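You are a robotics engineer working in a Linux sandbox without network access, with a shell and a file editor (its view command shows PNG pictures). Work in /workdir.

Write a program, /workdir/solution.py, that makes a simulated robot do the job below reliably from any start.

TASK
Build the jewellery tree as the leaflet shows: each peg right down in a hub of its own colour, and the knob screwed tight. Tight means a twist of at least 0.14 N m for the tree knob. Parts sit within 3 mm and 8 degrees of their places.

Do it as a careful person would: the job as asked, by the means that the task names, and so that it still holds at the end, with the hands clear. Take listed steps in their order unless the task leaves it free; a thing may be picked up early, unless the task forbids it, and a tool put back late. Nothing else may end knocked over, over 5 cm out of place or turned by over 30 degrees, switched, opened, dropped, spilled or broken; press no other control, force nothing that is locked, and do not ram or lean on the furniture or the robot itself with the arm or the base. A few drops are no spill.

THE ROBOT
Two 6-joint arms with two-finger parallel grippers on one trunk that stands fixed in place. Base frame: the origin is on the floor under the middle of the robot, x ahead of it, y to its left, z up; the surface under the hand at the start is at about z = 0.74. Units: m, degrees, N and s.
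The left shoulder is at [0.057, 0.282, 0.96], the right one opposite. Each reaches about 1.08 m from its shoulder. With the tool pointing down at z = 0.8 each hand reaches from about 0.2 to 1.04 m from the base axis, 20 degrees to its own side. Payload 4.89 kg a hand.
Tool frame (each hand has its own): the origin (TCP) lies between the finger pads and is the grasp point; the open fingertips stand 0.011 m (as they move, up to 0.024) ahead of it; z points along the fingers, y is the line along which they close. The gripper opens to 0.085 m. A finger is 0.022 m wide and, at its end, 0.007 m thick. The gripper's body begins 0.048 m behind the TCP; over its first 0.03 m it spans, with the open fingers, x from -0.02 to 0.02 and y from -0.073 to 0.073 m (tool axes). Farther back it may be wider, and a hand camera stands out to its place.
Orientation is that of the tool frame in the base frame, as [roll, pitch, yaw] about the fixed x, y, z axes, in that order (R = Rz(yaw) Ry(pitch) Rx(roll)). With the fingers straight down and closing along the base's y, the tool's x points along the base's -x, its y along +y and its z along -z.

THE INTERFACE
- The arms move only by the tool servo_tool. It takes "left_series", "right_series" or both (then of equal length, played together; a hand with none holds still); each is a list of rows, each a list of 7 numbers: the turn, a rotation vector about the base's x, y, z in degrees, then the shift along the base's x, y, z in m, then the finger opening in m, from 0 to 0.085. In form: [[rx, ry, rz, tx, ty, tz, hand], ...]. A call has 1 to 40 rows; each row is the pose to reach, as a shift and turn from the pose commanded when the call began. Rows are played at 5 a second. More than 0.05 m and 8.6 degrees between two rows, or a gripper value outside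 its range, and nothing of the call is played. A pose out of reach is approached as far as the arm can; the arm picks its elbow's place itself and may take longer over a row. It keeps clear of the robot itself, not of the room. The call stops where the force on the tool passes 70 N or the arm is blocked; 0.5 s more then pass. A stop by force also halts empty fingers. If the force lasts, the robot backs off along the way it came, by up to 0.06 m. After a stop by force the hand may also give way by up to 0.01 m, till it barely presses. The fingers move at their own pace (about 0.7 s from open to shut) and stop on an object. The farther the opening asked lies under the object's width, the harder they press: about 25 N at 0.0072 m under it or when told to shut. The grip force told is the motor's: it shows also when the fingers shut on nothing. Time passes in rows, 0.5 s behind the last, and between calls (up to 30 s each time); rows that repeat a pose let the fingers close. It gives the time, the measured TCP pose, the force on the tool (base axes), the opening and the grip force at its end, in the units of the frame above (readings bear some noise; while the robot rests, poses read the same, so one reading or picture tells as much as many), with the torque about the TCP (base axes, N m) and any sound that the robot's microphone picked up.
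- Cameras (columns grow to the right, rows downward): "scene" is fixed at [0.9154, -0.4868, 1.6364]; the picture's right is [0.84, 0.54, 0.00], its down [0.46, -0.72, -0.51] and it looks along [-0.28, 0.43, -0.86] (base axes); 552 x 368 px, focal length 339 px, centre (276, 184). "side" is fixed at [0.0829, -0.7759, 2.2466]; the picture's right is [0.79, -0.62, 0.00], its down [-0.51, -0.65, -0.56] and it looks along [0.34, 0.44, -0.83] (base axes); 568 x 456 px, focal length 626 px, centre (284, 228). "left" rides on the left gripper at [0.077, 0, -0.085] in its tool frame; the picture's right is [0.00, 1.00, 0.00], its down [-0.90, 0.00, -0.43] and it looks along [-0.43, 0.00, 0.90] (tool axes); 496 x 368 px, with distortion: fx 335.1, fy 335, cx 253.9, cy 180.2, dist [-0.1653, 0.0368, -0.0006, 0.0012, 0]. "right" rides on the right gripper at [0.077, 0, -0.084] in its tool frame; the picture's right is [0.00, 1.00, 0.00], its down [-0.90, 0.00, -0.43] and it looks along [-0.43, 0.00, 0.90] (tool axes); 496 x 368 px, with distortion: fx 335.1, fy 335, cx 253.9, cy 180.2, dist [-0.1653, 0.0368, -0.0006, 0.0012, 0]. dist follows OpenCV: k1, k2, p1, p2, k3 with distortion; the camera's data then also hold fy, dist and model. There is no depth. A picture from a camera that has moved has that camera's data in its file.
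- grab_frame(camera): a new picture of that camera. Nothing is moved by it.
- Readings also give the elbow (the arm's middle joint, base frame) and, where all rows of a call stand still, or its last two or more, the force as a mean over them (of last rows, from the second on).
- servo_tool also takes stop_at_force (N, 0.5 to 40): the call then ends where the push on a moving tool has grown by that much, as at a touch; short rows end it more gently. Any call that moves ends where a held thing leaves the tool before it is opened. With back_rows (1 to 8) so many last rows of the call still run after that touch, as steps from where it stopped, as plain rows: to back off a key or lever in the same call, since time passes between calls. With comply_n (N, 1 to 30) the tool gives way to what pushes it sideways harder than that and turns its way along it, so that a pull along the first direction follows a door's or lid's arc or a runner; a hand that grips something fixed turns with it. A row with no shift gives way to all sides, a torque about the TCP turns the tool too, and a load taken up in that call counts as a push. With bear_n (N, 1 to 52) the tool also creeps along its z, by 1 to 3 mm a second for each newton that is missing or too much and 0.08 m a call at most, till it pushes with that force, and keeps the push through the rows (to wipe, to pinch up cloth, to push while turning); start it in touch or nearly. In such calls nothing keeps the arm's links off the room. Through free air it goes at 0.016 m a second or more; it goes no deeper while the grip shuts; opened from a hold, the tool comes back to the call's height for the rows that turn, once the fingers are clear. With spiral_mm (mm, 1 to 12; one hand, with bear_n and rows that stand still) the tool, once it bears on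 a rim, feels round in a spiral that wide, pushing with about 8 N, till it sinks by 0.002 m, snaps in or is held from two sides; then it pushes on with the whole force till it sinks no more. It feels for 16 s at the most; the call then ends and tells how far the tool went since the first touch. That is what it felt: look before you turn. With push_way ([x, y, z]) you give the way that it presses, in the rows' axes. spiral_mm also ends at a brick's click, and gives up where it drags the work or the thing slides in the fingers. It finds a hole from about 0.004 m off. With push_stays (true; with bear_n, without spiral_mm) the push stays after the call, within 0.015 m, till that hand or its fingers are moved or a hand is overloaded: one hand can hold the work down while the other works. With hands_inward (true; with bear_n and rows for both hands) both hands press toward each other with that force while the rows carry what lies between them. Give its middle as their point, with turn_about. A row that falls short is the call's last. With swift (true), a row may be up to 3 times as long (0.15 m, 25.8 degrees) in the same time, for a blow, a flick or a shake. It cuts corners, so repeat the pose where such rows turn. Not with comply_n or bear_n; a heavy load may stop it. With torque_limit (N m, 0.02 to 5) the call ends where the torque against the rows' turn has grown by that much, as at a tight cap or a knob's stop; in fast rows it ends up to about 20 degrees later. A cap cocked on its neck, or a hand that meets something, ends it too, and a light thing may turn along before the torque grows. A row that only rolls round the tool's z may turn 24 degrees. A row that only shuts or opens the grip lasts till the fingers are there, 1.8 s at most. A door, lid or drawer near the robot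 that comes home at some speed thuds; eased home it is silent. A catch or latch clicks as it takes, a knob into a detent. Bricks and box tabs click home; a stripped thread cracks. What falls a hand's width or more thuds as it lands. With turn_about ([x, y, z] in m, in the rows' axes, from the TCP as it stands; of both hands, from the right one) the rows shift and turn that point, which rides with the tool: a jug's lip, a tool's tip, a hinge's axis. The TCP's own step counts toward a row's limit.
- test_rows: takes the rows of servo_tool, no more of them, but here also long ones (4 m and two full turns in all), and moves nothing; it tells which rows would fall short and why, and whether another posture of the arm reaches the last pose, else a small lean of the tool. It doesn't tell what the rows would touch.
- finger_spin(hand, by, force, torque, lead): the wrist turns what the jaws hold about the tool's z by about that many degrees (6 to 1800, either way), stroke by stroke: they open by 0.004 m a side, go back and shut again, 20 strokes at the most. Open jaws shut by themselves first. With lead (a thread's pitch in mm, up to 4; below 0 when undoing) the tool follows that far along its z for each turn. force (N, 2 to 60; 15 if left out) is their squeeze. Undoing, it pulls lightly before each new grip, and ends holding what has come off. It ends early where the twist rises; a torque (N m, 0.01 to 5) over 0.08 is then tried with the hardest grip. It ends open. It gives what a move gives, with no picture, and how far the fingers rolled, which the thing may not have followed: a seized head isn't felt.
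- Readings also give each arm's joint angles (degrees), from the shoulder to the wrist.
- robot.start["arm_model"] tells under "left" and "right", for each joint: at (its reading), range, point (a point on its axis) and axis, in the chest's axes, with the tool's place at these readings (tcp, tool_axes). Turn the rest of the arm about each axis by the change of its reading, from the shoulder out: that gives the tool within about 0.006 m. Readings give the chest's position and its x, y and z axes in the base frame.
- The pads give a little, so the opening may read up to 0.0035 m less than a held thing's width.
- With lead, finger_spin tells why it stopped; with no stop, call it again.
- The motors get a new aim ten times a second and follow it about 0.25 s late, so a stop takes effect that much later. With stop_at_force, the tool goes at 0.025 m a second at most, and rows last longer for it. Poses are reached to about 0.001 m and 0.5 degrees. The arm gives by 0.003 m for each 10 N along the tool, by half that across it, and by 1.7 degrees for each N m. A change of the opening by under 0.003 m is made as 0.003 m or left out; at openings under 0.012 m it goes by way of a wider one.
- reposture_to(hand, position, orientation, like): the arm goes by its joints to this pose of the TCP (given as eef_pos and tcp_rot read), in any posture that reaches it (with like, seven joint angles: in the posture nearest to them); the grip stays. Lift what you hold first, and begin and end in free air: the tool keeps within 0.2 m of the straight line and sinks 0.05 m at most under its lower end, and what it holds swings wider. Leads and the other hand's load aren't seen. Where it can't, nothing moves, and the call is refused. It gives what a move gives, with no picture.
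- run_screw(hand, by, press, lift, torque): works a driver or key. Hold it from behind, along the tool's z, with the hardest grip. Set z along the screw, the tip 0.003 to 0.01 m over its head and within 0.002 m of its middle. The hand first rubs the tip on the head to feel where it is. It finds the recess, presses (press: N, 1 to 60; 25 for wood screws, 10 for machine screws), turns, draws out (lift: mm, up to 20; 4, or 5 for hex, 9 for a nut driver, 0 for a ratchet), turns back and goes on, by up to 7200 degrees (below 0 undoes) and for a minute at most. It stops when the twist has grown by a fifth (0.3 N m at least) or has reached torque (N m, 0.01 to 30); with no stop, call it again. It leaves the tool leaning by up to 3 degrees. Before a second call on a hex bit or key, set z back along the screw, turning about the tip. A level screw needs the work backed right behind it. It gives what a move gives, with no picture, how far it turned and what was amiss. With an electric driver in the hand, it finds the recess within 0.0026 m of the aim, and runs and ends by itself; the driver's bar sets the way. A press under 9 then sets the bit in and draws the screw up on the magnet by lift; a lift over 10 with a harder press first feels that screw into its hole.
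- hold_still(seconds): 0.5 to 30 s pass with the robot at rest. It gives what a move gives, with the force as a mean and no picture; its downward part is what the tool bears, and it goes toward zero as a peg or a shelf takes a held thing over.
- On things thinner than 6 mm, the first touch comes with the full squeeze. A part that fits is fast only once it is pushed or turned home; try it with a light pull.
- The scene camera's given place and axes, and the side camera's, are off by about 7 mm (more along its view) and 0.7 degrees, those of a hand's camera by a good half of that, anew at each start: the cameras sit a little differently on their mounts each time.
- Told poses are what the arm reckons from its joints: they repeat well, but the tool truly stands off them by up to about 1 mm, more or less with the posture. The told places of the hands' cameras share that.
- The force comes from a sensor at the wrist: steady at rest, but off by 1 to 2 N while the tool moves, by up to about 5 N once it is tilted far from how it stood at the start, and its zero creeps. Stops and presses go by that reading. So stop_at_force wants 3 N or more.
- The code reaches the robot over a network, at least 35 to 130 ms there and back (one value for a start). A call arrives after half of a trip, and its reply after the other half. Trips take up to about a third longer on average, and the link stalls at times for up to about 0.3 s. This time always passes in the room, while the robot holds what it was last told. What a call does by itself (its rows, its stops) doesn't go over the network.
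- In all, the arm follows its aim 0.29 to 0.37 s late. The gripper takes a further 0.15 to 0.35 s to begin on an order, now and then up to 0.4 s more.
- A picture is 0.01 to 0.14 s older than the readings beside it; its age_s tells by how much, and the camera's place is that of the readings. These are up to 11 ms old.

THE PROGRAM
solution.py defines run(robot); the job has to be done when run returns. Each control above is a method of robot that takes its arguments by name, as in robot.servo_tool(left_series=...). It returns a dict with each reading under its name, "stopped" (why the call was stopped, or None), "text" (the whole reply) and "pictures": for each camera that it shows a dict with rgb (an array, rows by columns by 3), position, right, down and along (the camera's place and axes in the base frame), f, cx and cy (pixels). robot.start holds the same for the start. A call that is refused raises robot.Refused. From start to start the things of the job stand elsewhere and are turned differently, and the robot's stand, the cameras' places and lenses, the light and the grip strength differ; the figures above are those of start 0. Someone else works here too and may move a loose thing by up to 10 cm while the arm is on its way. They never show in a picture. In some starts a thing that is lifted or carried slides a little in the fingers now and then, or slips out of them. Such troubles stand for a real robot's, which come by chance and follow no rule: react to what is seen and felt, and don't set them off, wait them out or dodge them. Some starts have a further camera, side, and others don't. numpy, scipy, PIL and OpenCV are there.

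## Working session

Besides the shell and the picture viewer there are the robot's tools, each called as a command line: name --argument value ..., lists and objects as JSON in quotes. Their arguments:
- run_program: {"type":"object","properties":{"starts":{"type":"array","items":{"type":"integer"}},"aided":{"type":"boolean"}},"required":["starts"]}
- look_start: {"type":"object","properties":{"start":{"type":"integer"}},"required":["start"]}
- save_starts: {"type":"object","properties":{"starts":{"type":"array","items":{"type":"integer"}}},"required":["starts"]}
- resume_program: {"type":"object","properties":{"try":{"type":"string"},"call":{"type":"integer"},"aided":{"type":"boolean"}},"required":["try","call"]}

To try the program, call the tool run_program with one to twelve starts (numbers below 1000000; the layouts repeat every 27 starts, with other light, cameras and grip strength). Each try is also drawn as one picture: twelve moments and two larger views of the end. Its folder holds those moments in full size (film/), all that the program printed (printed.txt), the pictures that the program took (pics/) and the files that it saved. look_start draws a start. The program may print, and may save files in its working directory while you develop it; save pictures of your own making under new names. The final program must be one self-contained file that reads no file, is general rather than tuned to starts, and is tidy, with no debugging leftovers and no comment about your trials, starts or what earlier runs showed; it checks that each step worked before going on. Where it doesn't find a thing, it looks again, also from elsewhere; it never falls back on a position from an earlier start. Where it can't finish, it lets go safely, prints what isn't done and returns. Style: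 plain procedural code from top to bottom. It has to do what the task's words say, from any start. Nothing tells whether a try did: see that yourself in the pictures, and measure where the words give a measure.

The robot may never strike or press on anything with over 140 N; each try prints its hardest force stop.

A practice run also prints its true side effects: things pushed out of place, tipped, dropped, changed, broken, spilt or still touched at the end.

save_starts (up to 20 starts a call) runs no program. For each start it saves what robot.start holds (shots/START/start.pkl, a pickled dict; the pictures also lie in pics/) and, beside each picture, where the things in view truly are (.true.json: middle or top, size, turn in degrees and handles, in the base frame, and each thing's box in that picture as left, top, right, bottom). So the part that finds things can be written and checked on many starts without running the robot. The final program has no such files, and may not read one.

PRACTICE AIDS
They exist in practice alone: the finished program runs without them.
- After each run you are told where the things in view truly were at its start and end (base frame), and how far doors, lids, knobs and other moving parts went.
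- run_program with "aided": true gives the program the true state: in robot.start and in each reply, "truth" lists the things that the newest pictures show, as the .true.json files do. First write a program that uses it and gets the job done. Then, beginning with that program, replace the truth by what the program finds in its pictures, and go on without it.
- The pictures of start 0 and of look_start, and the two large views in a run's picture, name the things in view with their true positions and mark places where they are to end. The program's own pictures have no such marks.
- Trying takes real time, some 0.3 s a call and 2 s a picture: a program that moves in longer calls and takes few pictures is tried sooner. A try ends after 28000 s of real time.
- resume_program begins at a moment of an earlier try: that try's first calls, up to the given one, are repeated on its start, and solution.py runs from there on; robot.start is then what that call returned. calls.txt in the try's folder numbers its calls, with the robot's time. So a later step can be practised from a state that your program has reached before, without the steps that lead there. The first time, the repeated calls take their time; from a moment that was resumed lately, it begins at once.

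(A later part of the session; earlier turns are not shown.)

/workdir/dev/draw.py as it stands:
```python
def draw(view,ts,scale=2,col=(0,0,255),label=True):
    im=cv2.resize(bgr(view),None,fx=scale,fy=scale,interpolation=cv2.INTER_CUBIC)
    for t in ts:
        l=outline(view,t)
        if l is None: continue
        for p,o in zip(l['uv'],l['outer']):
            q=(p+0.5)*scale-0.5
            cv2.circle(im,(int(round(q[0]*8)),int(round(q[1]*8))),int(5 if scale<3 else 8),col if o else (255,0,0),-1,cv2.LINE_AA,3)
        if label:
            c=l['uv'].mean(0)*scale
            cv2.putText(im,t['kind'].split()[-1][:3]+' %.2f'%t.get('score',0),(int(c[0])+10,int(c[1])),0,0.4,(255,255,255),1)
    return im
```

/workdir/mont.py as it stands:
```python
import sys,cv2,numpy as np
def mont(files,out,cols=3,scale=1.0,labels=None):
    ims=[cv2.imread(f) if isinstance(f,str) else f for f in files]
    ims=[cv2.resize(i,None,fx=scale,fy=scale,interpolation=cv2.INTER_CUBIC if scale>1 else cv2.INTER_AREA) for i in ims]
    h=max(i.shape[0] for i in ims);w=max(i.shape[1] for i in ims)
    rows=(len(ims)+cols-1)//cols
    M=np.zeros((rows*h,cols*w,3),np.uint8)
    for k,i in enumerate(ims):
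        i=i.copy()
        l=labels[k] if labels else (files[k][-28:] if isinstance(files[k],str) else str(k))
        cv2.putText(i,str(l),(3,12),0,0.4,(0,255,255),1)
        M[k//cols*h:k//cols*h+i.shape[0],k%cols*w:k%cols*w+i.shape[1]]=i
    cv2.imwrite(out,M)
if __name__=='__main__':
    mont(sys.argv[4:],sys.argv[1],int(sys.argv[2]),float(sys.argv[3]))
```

```bash
cd /workdir; cat src/p5_pictures.py src/p6_finding.py
```

```text
# ---------------------------------------------------------------- pictures

PAINT = dict(dish=('yellow', 0.4, 3), spacer=('yellow', 0.24, 3), knob=('yellow', 0.17, 0.6), foot=('light', 0, 9),
             teal=('teal', 0.25, 3), pink=('pink', 0.2, 3), yellow=('yellow', 0.45, 3))     # plane, least and most
ON_TABLE = np.diag([0.02, 0.02, 0.0002, 0.2, 0.2, 20])      # how far a fit may shift and turn a thing
ANYWHERE = np.diag([0.02, 0.02, 0.01, 12, 12, 20])
MOUNT_SLACK = np.array([0.005] * 3 + [0.5] * 3)
VIEW_SLACK = np.array([0.0004] * 3 + [0.04] * 3)


def make_view(hand, picture):
    """A hand camera's picture, with its lens, its told place and a plane for each colour of the kit."""
    arm = arms[hand]
    axes = Rotation.from_matrix(np.array([picture['right'], picture['down'], picture['along']]).T).as_matrix()
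    rgb = cv2.GaussianBlur(np.asarray(picture['rgb'], np.float32), (0, 0), 0.6)
    logs = np.log(cv2.GaussianBlur(rgb, (0, 0), 0.6) + 8)
    tint = logs[..., [0, 2]] - logs[..., 1:2]
    red, blue = np.moveaxis(tint - np.median(tint[norm(tint, axis=2) < 0.2], 0), 2, 0)
    planes = dict(teal=(-red).clip(0), pink=(red + blue.clip(None, 0)).clip(0), yellow=(red.clip(None, 0) - blue).clip(0),
                  light=logs.min(2))
    lens = np.array([[picture['f'], 0, picture['cx']], [0, picture.get('fy', picture['f']), picture['cy']], [0, 0, 1]])
    return dict(hand=hand, rgb=rgb, planes=planes, lens=lens, dist=np.array(picture.get('dist', np.zeros(5)), float),
                told=frame(axes, picture['position']), tool=arm['pose'], gap=round(arm['gap'], 3), error=np.zeros(6))


def take_view(hand):
    return make_view(hand, link['robot'].grab_frame(camera=hand)['pictures'][hand])


def camera_of(view):
    return view['told'] @ nudge(arms[view['hand']]['mount error'] + view['error'])


def pixels(view, C):
    """Where points given in the camera's frame show in the picture."""
    x, y = (np.clip(C[..., k] / np.maximum(C[..., 2], 1e-3), -1.5, 1.5) for k in (0, 1))
    k1, k2, p1, p2, k3 = view['dist']
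    r2 = x * x + y * y
    gain = 1 + r2 * (k1 + r2 * (k2 + r2 * k3))
    bent = np.stack([x * gain + 2 * p1 * x * y + p2 * (r2 + 2 * x * x), y * gain + p1 * (r2 + 2 * y * y) + 2 * p2 * x * y], -1)
    return bent * np.diag(view['lens'])[:2] + view['lens'][:2, 2]


def project(view, P):
    return pixels(view, apply(inverse(camera_of(view)), P))


def rays(view, uv):
    xy = cv2.undistortPointsIter(np.reshape(uv, (-1, 1, 2)).astype(float), view['lens'], view['dist'], None, None, (3, 20, 1e-6))
    return unit(np.c_[xy.reshape(-1, 2), np.ones(len(xy))])


def in_picture(view, uv, rim=4):
    return ((uv > rim) & (uv < np.array(view['rgb'].shape[1::-1]) - 1 - rim)).all(-1)


def sample(image, uv):
    if image.ndim == 3:
        return np.stack([sample(image[..., k], uv) for k in range(image.shape[2])], -1)
    return map_coordinates(image, uv.reshape(-1, 2)[:, ::-1].T, order=1, mode='nearest').reshape(uv.shape[:-1])


def hidden(view, P, skip=None):
    """Which points lie behind the hand, the furniture or a known thing other than skip."""
    eye = camera_of(view)[:3, 3]
    dirs, far = unit(P - eye), norm(P - eye, axis=1)
    behind = np.zeros(len(P), bool)
    screens = [(view['tool'], hand_shape(view['gap'])[6:], -0.001), (np.eye(4), furniture, 0)]
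    for t in things:
        o = middle(t) - eye
        if t is not skip and ((o @ o - (dirs @ o) ** 2) < norm(bounds(t['kind'])[1]) ** 2).any():
            screens.append((t['pose'], shape(t['kind']), 0))
    for pose, solids, shrink in screens:
        behind |= ray_depth(solids, apply(inverse(pose), eye), dirs @ pose[:3, :3], shrink) < far - 0.001
    return behind


def outline(view, thing):
    """The edges of a thing that this view should show: points, pixels, outward normals, and which bound it."""
    solids, camera = shape(thing['kind']), camera_of(view)
    T = inverse(camera) @ thing['pose']
    eye = inverse(T)[:3, 3]
    P, tangent = contours(solids, eye)
    uv = pixels(view, apply(T, P))
    shown = in_picture(view, uv) & (ray_depth(solids, eye, unit(P - eye), 0.0001) > norm(P - eye, axis=1) - 0.001)
    if not shown.any():
        return None
    C, uv = apply(T, P[shown]), uv[shown]
    normal = unit(pixels(view, apply(T, (P + 1e-4 * tangent)[shown])) - uv)[:, ::-1] * (1, -1)
    beside = rays(view, np.r_[uv + 2 * normal, uv - 2 * normal])
    ahead, back = np.isfinite(ray_depth(solids, eye, beside @ T[:3, :3])).reshape(2, -1)
    normal[ahead & ~back] *= -1
    free = ~hidden(view, apply(camera, beside * np.tile(norm(C, axis=1), 2)[:, None]), thing).reshape(2, -1).any(0)
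    return dict(C=C[free], uv=uv[free], normal=normal[free], outer=(ahead != back)[free]) if free.any() else None


def find_edges(view, line, reach):
    """For each point of an outline: how many pixels off the nearest strong edge lies, and its strength."""
    steps = np.arange(-reach - 1, reach + 1.01, 0.25)
    along = line['normal'][:, ::-1] * (1, -1)
    across = line['uv'][:, None] + steps[:, None] * line['normal'][:, None]
    profile = sample(view['rgb'], np.array([across + k * along[:, None] for k in (-0.7, 0.7)])).mean(0)
    rise = profile[:, 6:] - profile[:, :-6]
    grey = rise.mean(2)
    power = np.sqrt(grey ** 2 + 2 * ((rise - grey[..., None]) ** 2).sum(2))
    before, here, after, steps = power[:, :-2], power[:, 1:-1], power[:, 2:], steps[4:-4]
    peaks = here * (here >= before) * (here > after)
    i, k = np.arange(len(here)), np.argmax(peaks * np.exp(-0.5 * (steps / reach) ** 2), 1)
    fine = (before - after)[i, k] / np.minimum((before - 2 * here + after)[i, k], -1e-6)
    return steps[k] + 0.125 * fine.clip(-1, 1), peaks[i, k]


def fit(views, subjects, slack, reaches=(6, 4, 2.5, 2), calibrate=False):
    """Moves the subjects, and with calibrate the cameras, until their outlines lie on the views' edges."""
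    starts = [(t['pose'], middle(t)) for t in subjects]
    first, count = slack.shape[1] * len(subjects), 6 * (len(HANDS) + len(views)) * calibrate
    z = np.zeros(first + count)
    if calibrate:
        z[first:] = np.r_[np.ravel([arms[h]['mount error'] / MOUNT_SLACK for h in HANDS]),
                          np.ravel([v['error'] / VIEW_SLACK for v in views])]
    for reach in reaches:
        slopes, offsets, weights = [np.zeros((0, len(z)))], [[]], [[]]
        for (i, view), (j, thing) in itertools.product(enumerate(views), enumerate(subjects)):
            line = outline(view, thing)
            if line is None:
                continue
            offset, strength = find_edges(view, line, reach)
            C, camera = line['C'], camera_of(view)
            G = np.stack([dot(pixels(view, C + 1e-5 * e) - line['uv'], line['normal']) for e in (X, Y, Z)], 1) / 1e-5
            W, J = G @ camera[:3, :3].T, np.zeros((len(C), len(z)))
            J[:, j * slack.shape[1]:(j + 1) * slack.shape[1]] = np.c_[W, np.radians(np.cross(apply(camera, C) - middle(thing), W))] @ slack
            if calibrate:
                for k, size in ((HANDS.index(view['hand']), MOUNT_SLACK), (len(HANDS) + i, VIEW_SLACK)):
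                    J[:, first + 6 * k:first + 6 * k + 6] = -np.c_[G, np.radians(np.cross(C, G))] * size
            slopes.append(J)
            offsets.append(offset)
            weights.append((strength / 14).clip(0, 1) ** 2)
        J, offset, weight = np.concatenate(slopes), np.concatenate(offsets), np.concatenate(weights)
        step = np.zeros_like(z)
        for scale in np.geomspace(reach, 0.25 * reach, 5):
            Jw = J.T * (weight / (1 + ((offset - J @ step) / scale) ** 2) ** 2 / (0.5 * reach) ** 2)
            step = np.linalg.solve(Jw @ J + np.eye(len(z)), Jw @ offset - z)
        z += step
        for thing, (pose, pivot), own in zip(subjects, starts, z[:first].reshape(len(subjects), -1)):
            thing['pose'] = shifted(nudge(slack @ own) @ shifted(pose, -pivot), pivot)
        if calibrate:
            for hand, own in zip(HANDS, z[first:].reshape(-1, 6)):
                arms[hand]['mount error'] = own * MOUNT_SLACK
            for view, own in zip(views, z[first:].reshape(-1, 6)[len(HANDS):]):
                view['error'] = own * VIEW_SLACK


def agreement(views, thing):
    """How well the views bear out a thing's silhouette and its inner edges, and how many points they show."""
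    plane, least, most = PAINT[thing['kind'].split()[0]]
    outer, inner = [], []
    for view in views:
        line = outline(view, thing)
        if line is None or not line['outer'].any():
            continue
        offset, strength = find_edges(view, line, 1.75)
        on_edge = (strength > 5) / (1 + (offset / 1.2) ** 4)
        inside, outside = (sample(view['planes'][plane], line['uv'] + k * line['normal']) for k in (-2.2, 2.2))
        level = np.percentile(inside[line['outer']], 60)
        if thing['kind'] in ('dish', 'spacer'):
            inside = np.maximum(inside, level)          # brass glints white in places
        painted = (inside - outside > 0.15 * level) * (least < level < most) if plane != 'light' else 1
        outer += list((on_edge * painted)[line['outer']])
        inner += list(on_edge[~line['outer']])
    return sum(outer) / max(len(outer), 1), sum(inner) / (len(inner) + 10), len(outer)
# ---------------------------------------------------------------- finding things

CELL = 0.002
GRID = np.stack(np.meshgrid(np.arange(0.3, 1.2, CELL), np.arange(-0.7, 0.7, CELL), indexing='ij'), -1)
KIT = {'foot': 1, 'dish': 1, **{c + ' hub': 1 for c in TIERS}, 'knob': 1, **{c + ' peg': 4 for c in TIERS}, 'spacer': 3}


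def top_map(view, plane, height):
    """A colour plane as it would lie on the grid at this height, and which cells the picture covers."""
    uv = project(view, np.dstack([GRID, np.full(GRID.shape[:2], height)])).astype(np.float32)
    return cv2.remap(view['planes'][plane], uv, None, cv2.INTER_LINEAR, borderMode=cv2.BORDER_REPLICATE), in_picture(view, uv)


def bright_shape(views, height, outlines):
    """Which of these flat outlines (points, inward normals) has the most light inside its edge, and where."""
    slopes, cover = np.zeros((2, *GRID.shape[:2]), np.float32), 1
    for view in views:
        light, covered = top_map(view, 'light', height)
        slope = np.array(np.gradient(cv2.GaussianBlur(light, (0, 0), 1.2)))
        slopes += covered * slope / (norm(slope, axis=0) + 0.025)
        cover = cover + covered
    best = (-1, 0, None)
    for k, (P, inward) in enumerate(outlines):
        half = int(np.abs(P).max() / CELL) + 2
        kernels = np.zeros((2, 2 * half + 1, 2 * half + 1), np.float32)
        kernels[(slice(None), *(half + np.round(P / CELL).astype(int)).T)] = inward.T / len(P)
        match = sum(cv2.filter2D(np.float32(s / np.maximum(cover - 1, 1)), -1, kernel, borderType=cv2.BORDER_CONSTANT)
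                    for s, kernel in zip(slopes, kernels))
        best = max(best, (match.max(), k, tuple(GRID.reshape(-1, 2)[match.argmax()])))
    return best


def foot_guess(view):
    P = circle(np.zeros(3), Z, FOOT_RADIUS, 120)[0][:, :2]
    match, _, spot = bright_shape([view], TABLE + HEIGHT['foot'], [(P, -unit(P))])
    return [dict(kind='foot', pose=frame(p=(*spot, TABLE)), place='table')] if match > 0.25 else []


@functools.cache
def rests(kind):
    """The ways a thing can lie on the table, each with the middle of its thickest place over the origin."""
    sort = family(kind)
    turns = dict(dish=[np.eye(3), turn(Y, 180)], spacer=[np.eye(3), turn(Y, 90)], knob=[np.eye(3), turn(Y, 90)], peg=[turn(Y, 90), turn(Y, 88.3)],
                 hub=[np.eye(3), turn(Y, 180), turn(Y, 90) @ turn(Z, 45 - SOCKET_BEARING.get(kind.split()[0], 0))])[sort]
    b = shape_beads(kind)
    thickest = b[b[:, 3].argmax(), :3] if sort == 'peg' else bounds(kind)[0]
    poses = [frame(R, (*-(R @ thickest)[:2], TABLE - (b[:, :3] @ R[2] - b[:, 3]).min())) for R in turns]
    if sort == 'peg':
        poses[0][2, 3] = TABLE + RACK_HEIGHT
    return [(T, apply(T, thickest)[2]) for T in poses]


@functools.cache
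def core_and_halo(kind, rest):
    """Points just inside and just outside a resting thing."""
    T, height = rests(kind)[rest]
    P = np.stack(np.meshgrid(np.arange(-0.12, 0.06, 0.0025), np.arange(-0.06, 0.06, 0.0025), [height]), -1).reshape(-1, 3)
    d = distance(shape(kind), apply(inverse(T), P))
    return [Q[::1 + len(Q) // 70] for Q in (P[(d < -0.001) & (d > -0.007)], P[(d > 0.002) & (d < 0.005)])]


def guesses(view, kind):
    """Rough poses at which blobs of the right colour and size might be this kind of thing."""
    if kind == 'foot':
        return foot_guess(view)
    plane, least, _ = PAINT[kind.split()[0]]
    radius = dict(dish=0.046, hub=0.024, knob=0.014, spacer=0.012, peg=0.008)[family(kind)] / CELL
    image, covered = top_map(view, plane, TABLE + 0.015)
    image = np.minimum(image, 2.2 * least)
    blobs = cv2.GaussianBlur(image, (0, 0), 0.55 * radius) - cv2.GaussianBlur(image, (0, 0), 1.3 * radius)
    spots = GRID[(blobs == cv2.dilate(blobs, np.ones((5, 5)))) & (blobs > 0.22 * least) & covered]
    spots = np.c_[spots, np.full(len(spots), TABLE + 0.015)]
    eye, found = camera_of(view)[:3, 3], []
    for spot, (k, (T, height)) in itertools.product(spots[~hidden(view, spots)], enumerate(rests(kind))):
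        spot = (eye + (spot - eye) * (height - eye[2]) / (spot[2] - eye[2])) * (1, 1, 0)
        spun = family(kind) == 'hub' or abs(T[2, 2]) < 0.5
        swings = Rotation.from_euler('z', np.arange(0, 360 if spun else 1, 3)[:, None], degrees=True).as_matrix()
        inside, outside = (np.minimum(sample(view['planes'][plane], project(view, spot + P @ swings.transpose(0, 2, 1))), 2.2 * least).mean(1)
                           for P in core_and_halo(kind, k))
        best = np.argmax(inside - outside)
        if inside[best] > 0.8 * least and outside[best] < 0.8 * inside[best]:
            found.append(dict(kind=kind, pose=frame(swings[best], spot) @ T, place='table', score=(inside - outside)[best]))
    return sorted(found, key=lambda t: -t['score'])[:5 * KIT[kind] + 2]


def leaflet_guess(views):
    """The leaflet's lower edge is the one bright straight edge of its length on the table."""
    along = np.arange(-0.3, 0.3, 2 * CELL)
    sign = np.where(np.abs(along) < LEAFLET_WIDTH / 2, 1.4, -1.4)[:, None]
    yaws = np.arange(-25, 25.1, 1.0)
    match, k, spot = bright_shape(views, TABLE, [(np.outer(along, heading(a + 90)[:2]), sign * heading(a)[:2]) for a in yaws])
    return dict(kind='leaflet', pose=frame(turn(Z, yaws[k]), (*spot, TABLE)), place='table', score=match)


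def missing(kind):
    return KIT[kind] - sum(t['kind'] == kind for t in things)


def rate(views, thing):
    """Notes on a thing how well it fits the views; the rank settles rivalries for one blob."""
    thing['score'], inner, points = agreement(views, thing)
    on_rack = abs(thing['pose'][2, 3] - TABLE - RACK_HEIGHT) < 0.002
    thing['rank'] = thing['score'] + (0.04 * on_rack if family(thing['kind']) == 'peg' else 0.3 * inner) - 3 / (points + 1)
    return thing['score'] if points > 25 else 0.0


def sightings(views, kind):
    """Candidates for a kind of thing, each fitted to the one view that suggested it, the best first."""
    found = []
    for view in views:
        for thing in guesses(view, kind):
            fit([view], [thing], ON_TABLE, (5, 3))
            if rate([view], thing) > 0.45:
                found.append({**thing, 'view': view})
    return sorted(found, key=lambda t: -t['rank'])


def taken(thing):
    """Whether a known thing fills the place of a candidate, or one of its kind explains its blob."""
    P = shape_beads(thing['kind'])
    P, radius, eye = apply(thing['pose'], P[P[:, 3] > 0, :3]), P[P[:, 3] > 0, 3], camera_of(thing['view'])[:3, 3]
    for known in things:
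        back, solids = inverse(known['pose']), shape(known['kind'])
        if (distance(solids, apply(back, P)) < radius - 0.0035).mean() > 0.15:
            return True
        if known['kind'] == thing['kind'] and np.isfinite(ray_depth(solids, apply(back, eye), unit(P - eye) @ back[:3, :3].T)).mean() > 0.5:
            return True
    return False


def find(views, kind):
    """Adds the things of a kind that the views show and that are not yet known."""
    rivals = []
    for thing in sightings(views, kind):
        if not any(norm(middle(thing) - middle(t)) < 0.004 and thing['pose'][:3, 2] @ t['pose'][:3, 2] > 0.99 for t in rivals):
            rivals.append(thing)
    for thing in rivals:
        fit(views, [thing], ON_TABLE, (4, 2.5, 2))
    for thing in sorted([t for t in rivals if rate(views, t) > 0.55], key=lambda t: -t['rank']):
        if missing(kind) and not taken(thing):
            things.append(thing)


def add_rack(colour):
    """A rack lies under its four pegs."""
    pegs = [t for t in things if t['kind'] == colour + ' peg']
    if len(pegs) == 4:
        centre, along = np.mean([middle(t) for t in pegs], 0), np.sum([t['pose'][:3, 2] for t in pegs], 0)
        things.append(dict(kind=colour + ' rack', pose=frame(turn(Z, bearing(along)), (*centre[:2], TABLE)), place='table'))


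def calibrate(views):
    """Works out how the hand cameras really sit, from the upright things of which there is only one."""
    for kind in [k for k, count in KIT.items() if count == 1]:
        best = [[t for t in sightings([view], kind) if t['pose'][2, 2] > 0.9][:1] for view in views]
        seen = [t for ts in best for t in ts]
        if seen:
            spots = np.array([t['pose'][:3, 3] for t in seen])
            near = norm(spots[:, None] - spots, axis=2) < 0.03
            k = np.argmax((near + 0.01 * np.eye(len(seen))) @ [t['score'] - 0.45 for t in seen])
            things.append({**seen[k], 'pose': frame(seen[k]['pose'][:3, :3], spots[near[k]].mean(0))})
    fit(views, things, ON_TABLE, (14, 10, 7, 5, 3), calibrate=True)
    things.clear()
```

```bash
cd /workdir; cat src/p7_looking.py src/p8_planning.py dev/e14.py dev/load.py
```

```text
# ---------------------------------------------------------------- looking

CAMERA, CAMERA_DIP = np.array([0.077, 0.0, -0.085]), 25.5       # in the tool frame
OVERVIEWS = ((0.58, -0.38, 0, -15), (0.76, -0.33, 0, -2), (0.74, -0.15, 0, 22), (0.8, -0.04, -70, -10), (0.58, -0.22, 80, -15))
KNOWN_PLACE = np.diag([0.003, 0.003, 0.0005, 0.2, 0.2, 4])


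def the(kind):
    return next(t for t in things if t['kind'] == kind)


def loose(kind):
    return [t for t in things if t['kind'] == kind and t['place'] == 'table']


def forget(thing):
    things[:] = [t for t in things if t is not thing]


def viewpoint(target, R, away):
    """The tool pose with these axes whose camera has the target in the middle of its picture."""
    return frame(R, target - R @ (CAMERA + away * turn(Y, -CAMERA_DIP) @ Z))


def overviews(shift):
    """Pictures of the whole table from high above it."""
    views = []
    for hand, (x, y, yaw, pitch) in itertools.product(HANDS, OVERVIEWS):
        R = pointing(yaw, pitch)
        pose = mirrored(hand, frame(R, (*(np.add((x, y), shift) - (R @ CAMERA)[:2]), 1.085)))
        if not np.isnan(joints_for(hand, pose)).any():
            travel(hand, pose)
            views.append(take_view(hand))
    return views


def first_survey():
    """Calibrates the cameras and finds the leaflet, the racks and all parts."""
    furniture.append(block((0.75, 0, 0.87), (0.35, 0.6, 0.145)))
    views = []
    for shift in ((0, 0), (0.05, 0.07), (-0.06, -0.08)):
        views += overviews(shift)
        unknown = furniture.pop()
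        things.clear()
        calibrate(views)
        things.append(leaflet_guess(views))
        for kind in KIT:
            find(views, kind)
            if family(kind) == 'peg':
                add_rack(kind.split()[0])
        if not any(map(missing, KIT)):
            fit(views, [t for t in things if t['kind'] in KIT], ON_TABLE, (3, 2, 2), calibrate=True)
            return
        furniture.append(unknown)
    raise Trouble('not found: ' + ', '.join(filter(missing, KIT)))


def survey():
    """Finds the loose parts anew."""
    views = []
    for shift in ((0, 0), (0.05, 0.07), (-0.06, -0.08)):
        views += overviews(shift)
        things[:] = [t for t in things if t['place'] != 'table' or t['kind'] not in KIT]
        for kind in filter(missing, KIT):
            find(views, kind)
        if not any(map(missing, KIT)):
            return


def refit_tree(views, part, slack):
    """Measures one part of the tree and moves the rest with it. Gives the part's pose as seen."""
    before = part['pose']
    fit(views, [part], slack, (12, 8, 5, 3, 2, 2))
    seen = part['pose']
    level = frame(turn(Z, bearing(seen[:3, 0])), (*seen[:2, 3], before[2, 3]))
    for thing in [t for t in things if t['place'] == 'tree' and t is not part]:
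        rides = part['kind'] == thing['kind'].split()[0] + ' hub'
        thing['pose'] = level @ inverse(before) @ thing['pose'] if rides else shifted(thing['pose'], (level - before)[:3, 3])
    part['pose'] = level
    return seen


def measure_rod():
    """Looks straight down on the rod, for its place and the turn of its square."""
    foot = the('foot')
    top = apply(foot['pose'], (0, 0, ROD_TOP))
    poses = np.array([viewpoint(top, pointing(yaw, -CAMERA_DIP), 0.115) for yaw in range(-180, 180, 30)])
    costs = {hand: strain(hand, poses[:, None], arms[hand]['gap']) + 0.3 * (hand != link['busy']) for hand in HANDS}
    hand = min(HANDS, key=lambda h: costs[h].min())
    travel(hand, poses[costs[hand].argmin()])
    view = take_view(hand)
    refit_tree([view], foot, np.diag([0.01, 0.01, 0.0005, 0.1, 0.1, 0.1]))
    start, trials = foot['pose'], []
    for spin in range(-45, 45, 15):
        foot['pose'] = start @ frame(turn(Z, spin))
        fit([view], [foot], np.diag([0.002, 0.002, 0.0005, 0.1, 0.1, 15]), (4, 3, 2, 2))
        trials.append((agreement([view], foot), foot['pose']))
    (score, inner, _), seen = max(trials, key=lambda trial: trial[0][1])
    foot['pose'] = frame(turn(Z, bearing(seen[:3, 0])), (*apply(seen, (0, 0, ROD_SHOULDER))[:2], TABLE))
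    note('rod', hand, foot['pose'][:2, 3], bearing(seen[:3, 0]), score, inner, [(t[0][1], bearing(t[1][:3, 0])) for t in trials], view=view, show=[foot])
    if score < 0.4:
        raise Trouble('the foot is not where it was')


def measure_held(views, hand):
    """Measures how the part really sits in the fingers."""
    held, view = arms[hand]['held'], views[0]
    held['pose'] = view['tool'] @ held['in hand']
    axes = view['tool'][:3, :3]
    slack = np.zeros((6, 7))
    slack[:3, :3], slack[3:, 3:6], slack[3:, 6] = axes * (0.003, 0.0015, 0.003), axes * (0.2, 4, 0.2), 2 * held['pose'][:3, 2]
    fit([view], [held], slack, (12, 8, 5, 3, 2, 2))
    score = agreement([view], held)
    change = inverse(view['tool']) @ held['pose'] @ inverse(held['in hand'])
    note('held', held['kind'], (apply(change, apply(held['in hand'], (0, 0, 0))) - held['in hand'][:3, 3]) * 1000, turn_of(change[:3, :3]), score, view=view, show=[held])
    held['in hand'] = inverse(view['tool']) @ held['pose']
    held['pose'] = arms[hand]['pose'] @ held['in hand']


def still_there(view, thing):
    """Refits a loose thing. Where it has been moved, searches the picture for it."""
    before = thing['pose']
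    fit([view], [thing], KNOWN_PLACE, (10, 6, 4, 2.5, 2))
    score = rate([view], thing)
    note('look', thing['kind'], (thing['pose'] - before)[:3, 3] * 1000, turn_of(thing['pose'][:3, :3] @ before[:3, :3].T), score, view=view, show=[thing])
    if score > 0.55:
        return norm((thing['pose'] - before)[:3, 3]) < 0.008
    forget(thing)
    find([view], thing['kind'])
    return False
# ---------------------------------------------------------------- choosing grips and places

WIDTH = dict(foot=0.01, dish=0.0245, spacer=0.0205, hub=0.039, peg=0.01, knob=0.027)        # between the pads
LOOSE_GAP = dict(foot=0.04, dish=0.044, spacer=0.04, hub=0.072, peg=0.028, knob=0.046)
HOVER = 0.075

# A grip: the fingers' tilt from the part's axis, whether the camera is toward the part's upper end, how far the
# fingertips reach past the axis and their height along it (on a peg, from its middle), and a cost.
# A cost of None marks a grip that is only good for shifting the part to a handier place.
GRIPS = dict(
    foot=[(48, False, 0.008, 0.195, 0), (36, False, 0.008, 0.215, 0.3), (62, False, 0.008, 0.195, 0.3)],
    dish=[(45, False, 0.008, 0.017, 0), (36, False, 0.008, 0.0155, 0.3), (20, False, 0.004, 0.013, None), (0, False, 0, 0.01, None),
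          (30, True, 0.006, 0.015, None)],
    spacer=[(45, False, 0.008, 0.018, 0), (36, False, 0.008, 0.018, 0.3), (52, False, 0.007, 0.023, 0.4), (45, False, 0, 0.015, 0.8),
            (0, False, 0, 0.014, None), (20, False, 0.004, 0.016, None), (35, True, 0.007, 0.018, None), (90, False, 0.007, 0.02, None)],
    hub=[(45, False, 0.008, 0.022, 0), (36, False, 0.008, 0.02, 0.3), (52, False, 0.007, 0.023, 0.4),
         (0, False, 0, 0.014, None), (20, False, 0.004, 0.017, None), (35, True, 0.007, 0.02, None), (90, False, 0.01, 0.017, None),
         (135, False, 0.008, 0.017, None), (135, True, 0.008, 0.017, None), (180, False, 0, 0.024, None)],
    knob=[(0, False, 0, 0.004, 0), (25, False, 0.004, 0.008, None), (45, False, 0.003, 0.011, None), (40, True, 0.003, 0.011, None)],
    peg=[(48, True, 0.0006, -0.006, 0), (41, True, -0.0005, -0.005, 0.25), (57, True, 0.002, -0.007, 0.35),
         (48, True, -0.003, -0.006, 1.2), (60, True, -0.0013, -0.007, 1.4),
         *[(tilt, flip, reach, along, None) for flip in (True, False)
           for tilt, reach, along in ((90, 0.007, 0), (90, 0.004, 0), (70, 0.004, -0.005), (115, 0.003, 0.006), (120, -0.0013, 0.006))]])


def grip_pose(kind, grip, spin=None):
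    """The tool's pose in the part's frame, with the fingers coming from the bearing spin."""
    tilt, flip, reach, height, _ = grip
    spin = spins(kind)[0] if spin is None else spin
    R = pointing(spin, tilt) @ turn(Z, 180 * flip)
    height += bounds(kind)[0][2] * (family(kind) == 'peg')
    return frame(R, reach * heading(spin) + height * Z - fingertip(WIDTH[family(kind)]) * R[:, 2])


def spins(kind, pose=np.eye(4)):
    """The bearings about a part's axis from which it may be taken."""
    if family(kind) in ('hub', 'foot'):
        return np.arange(0, 360, 90) + SOCKET_BEARING.get(kind.split()[0], 45) - 45
    if abs(pose[2, 2]) > 0.7:
        return np.arange(0, 360, 15)
    return bearing(-pose[2, :3]) + np.array([0, -15, 15, -30, 30])


def backed(tool, by):
    """A pose drawn back from a grip, partly along the fingers and partly upward."""
    return shifted(tool, by * unit(Z - tool[..., :3, 2]))


def strain(hand, ways, gap, load=None, skip=()):
    """A cost for each series of poses: high near other things and near the joints' limits, infinite beyond."""
    joints = joints_for(hand, ways).reshape(len(ways), -1, 6)
    joints[np.isnan(joints).any((1, 2))] = np.nan
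    room = clearance(hand, joints, gap, load, skip).reshape(len(ways), -1)
    margin = np.minimum(joints - JOINT_LOW, JOINT_HIGH - joints).min(1)
    cost = (0.004 / (room.clip(0) + 0.001)).mean(1) + ((1 - margin / 25).clip(0) ** 2).sum(1)
    return np.where(room.min(1) > 0.0008, cost, np.inf)


def best_take(hand, thing, grip):
    """The cheapest way to use a grip on a thing where it lies: cost, the thing's pose, the tool's pose in it."""
    kind, poses = thing['kind'], [thing['pose']]
    if kind == 'spacer':
        poses.append(thing['pose'] @ frame(turn(Y, 180), HEIGHT[kind] * Z))
    options = [(pose, grip_pose(kind, grip, spin)) for pose in poses for spin in spins(kind, pose)]
    tools = np.array([pose @ own for pose, own in options])
    ways = np.stack([backed(tools, by) for by in (0, 0.012, 0.035, HOVER)] + [shifted(tools, 0.04 * Z)], 1)
    cost = strain(hand, ways, LOOSE_GAP[family(kind)]) + 0.6 * np.abs(tools[:, 2, 1]) + 0.1 * np.abs(tools[:, 1, 1] - 1)
    closed = np.flatnonzero(np.isfinite(cost))
    cost[closed[clearance(hand, joints_for(hand, tools[closed]), WIDTH[family(kind)], skip=[thing]) < 0.0008]] = np.inf
    return (cost.min(), *options[cost.argmin()])


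def stack_top():
    return sum(HEIGHT.get(family(t['kind']), 0) for t in things if t['place'] == 'tree')


def seat_for(kind, slot, spin, anchor):
    """Where a part is to end. The anchor is the pose of its hub for a peg, else that of the foot."""
    if family(kind) == 'peg':
        return anchor @ socket(kind.split()[0], slot) @ frame(turn(Z, spin), -SOCKET_DEPTH * Z)
    return anchor @ frame(turn(Z, spin), stack_top() * Z)


def anchor_for(kind):
    return the(kind.split()[0] + ' hub' if family(kind) == 'peg' else 'foot')


def entrance(kind, seat):
    """The shift from a part's seat back to where it is just clear of the socket or the rod."""
    return (SOCKET_DEPTH + 0.003) * seat[:3, 2] if family(kind) == 'peg' else (TABLE + ROD_TOP + 0.004 - seat[2, 3]) * Z


def sighting_poses(kind, tool):
    """Poses beside the entrance from which the camera sees past the fingers."""
    aside, up = (0.06, 0.05) if family(kind) in ('peg', 'knob') else (0.03, 0.025)
    return [shifted(tool, up * Z + side * aside * tool[:3, 1]) for side in (-1, 1)]


def best_seat(hand, kind, in_hand, avoid=()):
    """The cheapest way to bring a part that sits so in the hand to its place: cost, socket and spin."""
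    anchor = anchor_for(kind)['pose']
    if family(kind) == 'peg':
        taken_slots = [t['slot'] for t in things if t['kind'] == kind and t['place'] == 'tree']
        level = bearing(-inverse(in_hand)[:3, 2] * (-1, -1, 0))
        options = [(slot, roll - level) for slot in range(4) if slot not in taken_slots for roll in (0, -12, 12, -25, 25, -40, 40, -55, 55)]
    else:
        options = [(0, spin) for spin in range(0, 360, 90 if family(kind) == 'hub' else 15)]
    ways = []
    for slot, spin in options:
        seat = seat_for(kind, slot, spin, anchor)
        tool, way = seat @ inverse(in_hand), entrance(kind, seat)
        ways.append([*(shifted(tool, f * way) for f in (0, 0.2, 0.5, 1)), *sighting_poses(kind, shifted(tool, way)),
                     backed(tool, 0.03), backed(tool, HOVER)])
    ways = np.array(ways)
    cost = strain(hand, ways, LOOSE_GAP[family(kind)]) + 0.5 * np.abs(ways[:, 0, 2, 1])
    cost += [1.5 * sum(slot == s and abs((spin - a + 180) % 360 - 180) < 8 for s, a in avoid) for slot, spin in options]
    return (cost.min(), *options[cost.argmin()])


def useful_grips(kind):
    """The hands and grips with which a part can be brought to its place, the cheapest first."""
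    found = [(grip[4] + best_seat(hand, kind, inverse(grip_pose(kind, grip)))[0], hand, grip)
             for hand in HANDS for grip in GRIPS[family(kind)] if grip[4] is not None]
    return sorted([f for f in found if f[0] < np.inf], key=lambda f: f[0])


def best_fetch(candidates, useful):
    """The cheapest take of one of these things with one of the useful grips: hand, thing, its pose, the tool's in it."""
    best = (np.inf, None)
    for cost, hand, grip in useful:
        for thing in candidates if cost < best[0] else ():
            extra, pose, own = best_take(hand, thing, grip)
            best = min(best, (cost + extra, (hand, thing, pose, own)), key=lambda b: b[0])
    return best[1]


def free_spots(skip):
    """Spots on the table between the things, with their distances to the nearest thing other than skip."""
    spots = GRID[::10, ::10].reshape(-1, 2)
    spots = spots[[cv2.pointPolygonTest(link['worktop'], (float(x), float(y)), True) > -0.001 for x, y in spots]]
    others = np.concatenate([apply(t['pose'], shape_beads(t['kind'])[::3, :3]) for t in things if t is not skip and t['place'] not in HANDS])
    return spots, cKDTree(others[:, :2]).query(spots)[0]


def resting_places(thing):
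    """Poses in which a part could be put down: a peg in a free notch of a rack, anything on a free spot."""
    kind, places = thing['kind'], []
    if family(kind) == 'peg':
        pegs = [middle(t) for t in things if family(t['kind']) == 'peg']
        for rack, y in itertools.product([t for t in things if family(t['kind']) == 'rack'], RACK_NOTCHES):
            place = rack['pose'] @ frame(turn(Y, 90), (-PEG_LENGTH[kind.split()[0]] / 2, y, RACK_HEIGHT))
            fits = 0.44 * PEG_LENGTH[rack['kind'].split()[0]] + 0.035 < PEG_LENGTH[kind.split()[0]]
            if fits and min(norm(apply(rack['pose'], (0, y, RACK_HEIGHT)) - p) for p in pegs) > 0.025:
                places.append(place)
    spots, room = free_spots(thing)
    worth = np.minimum(room, 0.13) - 0.12 * norm(spots - middle(thing)[:2], axis=1) - 0.3 * (spots[:, 0] - 0.72).clip(0)
    ways = [T for T, _ in rests(kind) if T[2, 2] > -0.5][family(kind) == 'peg':]
    for _ in range(5):
        spot = spots[worth.argmax()]
        worth[norm(spots - spot, axis=1) < 0.07] = -np.inf
        for T in ways:
            yaws = (0, 45) if T[2, 2] > 0.9 else (0, -45, 45, -90, 90, 180)
            centred = shifted(T, -apply(T, bounds(kind)[0]) * (1, 1, 0))
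            places += [frame(turn(Z, yaw), (*spot, 0)) @ centred for yaw in yaws]
    return places


def best_shift(thing, places, useful=None):
    """How to take a thing and where to put it so that a useful grip can follow: the take, and the new pose."""
    takes = [(*best_take(hand, thing, grip), hand, grip) for hand in HANDS for grip in GRIPS[family(thing['kind'])]]
    takes = sorted([t for t in takes if t[0] < np.inf], key=lambda t: t[0])
    here = thing['pose']
    try:
        for thing['pose'] in places if takes else ():
            if useful is None or best_fetch([thing], useful):
                for _, pose, own, hand, grip in takes:
                    cost, there, own_there = best_take(hand, thing, grip)
                    if cost < np.inf:
                        return (hand, thing, pose, own), there @ own_there @ inverse(own)
    finally:
        thing['pose'] = here
    return None


def building_sites():
    """Poses for the foot that both arms reach and that leave room around it; none where it stands well."""
    foot = the('foot')
    spots, room = free_spots(foot)
    spots = np.r_[[foot['pose'][:2, 3]], spots]
    others = np.concatenate([apply(t['pose'], shape_beads(t['kind'])[::3, :3]) for t in things if t is not foot])
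    room = np.r_[cKDTree(others[:, :2]).query(spots[0])[0], room]
    far = np.hypot(spots[:, 0] - SHOULDER[0], np.abs(spots[:, 1]) - SHOULDER[1])
    worth = np.minimum(room, 0.13) - 1.0 * (far - 0.78).clip(0) - 0.03 * norm(spots - spots[0], axis=1)
    worth[0] += 0.03
    worth[1:][(room[1:] < FOOT_RADIUS + 0.012) | (spots[1:, 0] < link['worktop'][..., 0].min() + 0.04)] = -np.inf
    order = [k for k in np.argsort(-worth)[:8] if worth[k] > worth[0]]
    return [frame(foot['pose'][:3, :3], (*spots[k], TABLE)) for k in order]
import pickle
def note(*a,**k): pass
def run(robot):
    link['robot']=robot; link['busy']='left'
    for h in HANDS: arms[h]={'hand':h,'held':None,'opening':OPEN,'mount error':np.zeros(6)}
    take_readings(robot.start)
    for h in HANDS: glide(h,shifted(arms[h]['pose'],(1.11-arms[h]['pose'][2,3])*Z),0.03)
    first_survey()
    print(len(things),' '.join('%.2f'%t.get('score',0) for t in things))
    for t in things: t.pop('view',None)
    pickle.dump((things,{h:arms[h]['mount error'] for h in HANDS}),open('things.pkl','wb'))
    foot=the('foot'); print('survey',foot['pose'][:2,3].round(4),round(bearing(foot['pose'][:3,0])%90,1))
    measure_rod(); print('rod',foot['pose'][:2,3].round(4),round(bearing(foot['pose'][:3,0])%90,1))
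import glob,pickle,sys,json,time
sys.path.insert(0,'/workdir')
from mont import mont
for f in sorted(glob.glob('/workdir/src/p*.py')): exec(compile(open(f).read(),f,'exec'))
def reset():
    things.clear(); furniture.clear()
    for h in HANDS: arms[h]={'hand':h,'held':None,'opening':OPEN,'gap':OPEN,'mount error':np.zeros(6),'pose':PARKED[h],'joints':joints_for(h,PARKED[h])[0]}
def load_survey(s):
    reset(); out=[]
    for v in pickle.load(open(glob.glob(f'/workdir/runs/02*_start{s}/survey.pkl')[0],'rb')):
        arms[v['hand']]['pose']=v['tool']; out.append(make_view(v['hand'],v['pic'])); arms[v['hand']]['pose']=PARKED[v['hand']]
    return out
def truth(s):
    T={}
    for f in glob.glob(f'/workdir/shots/{s%27}/pics/*.true.json'):
        for t in json.load(open(f))['things']: T[(t['name'],*t['centre'])]=t
    return list(T.values())
STARTS=sorted(int(d.split('start')[1].split('/')[0]) for d in glob.glob('/workdir/runs/02*/survey.pkl'))
def bgr(v): return np.ascontiguousarray(v['rgb'][:,:,::-1]).astype(np.uint8)
exec(open('/workdir/dev/draw.py').read())
def load_shot(run,name,hand,rname=None):
    d=pickle.load(open(f'/workdir/runs/{run}/{name}.pkl','rb')); pic=d['pictures'][hand]
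    import os
    if os.path.exists(f'/workdir/runs/{run}/{name}_r.pkl'):
        r=pickle.load(open(f'/workdir/runs/{run}/{name}_r.pkl','rb'))
        arms[hand]['pose']=frame(Rotation.from_euler('xyz',r[hand+'_tcp_rot'],degrees=True).as_matrix(),r[hand+'_eef_pos']); arms[hand]['gap']=r[hand+'_finger_gap']
    v=make_view(hand,pic); v['truth']=d.get('truth'); arms[hand]['pose']=PARKED[hand]
    return v
def crop(view,ts,size=60,scale=4,**k):
    im=draw(view,ts,scale,label=False); c=project(view,middle(ts[0]) if 'at' not in k else k['at'])*scale
    return cv2.getRectSubPix(im,(2*size*scale,2*size*scale),(float(c[0]),float(c[1])))
```

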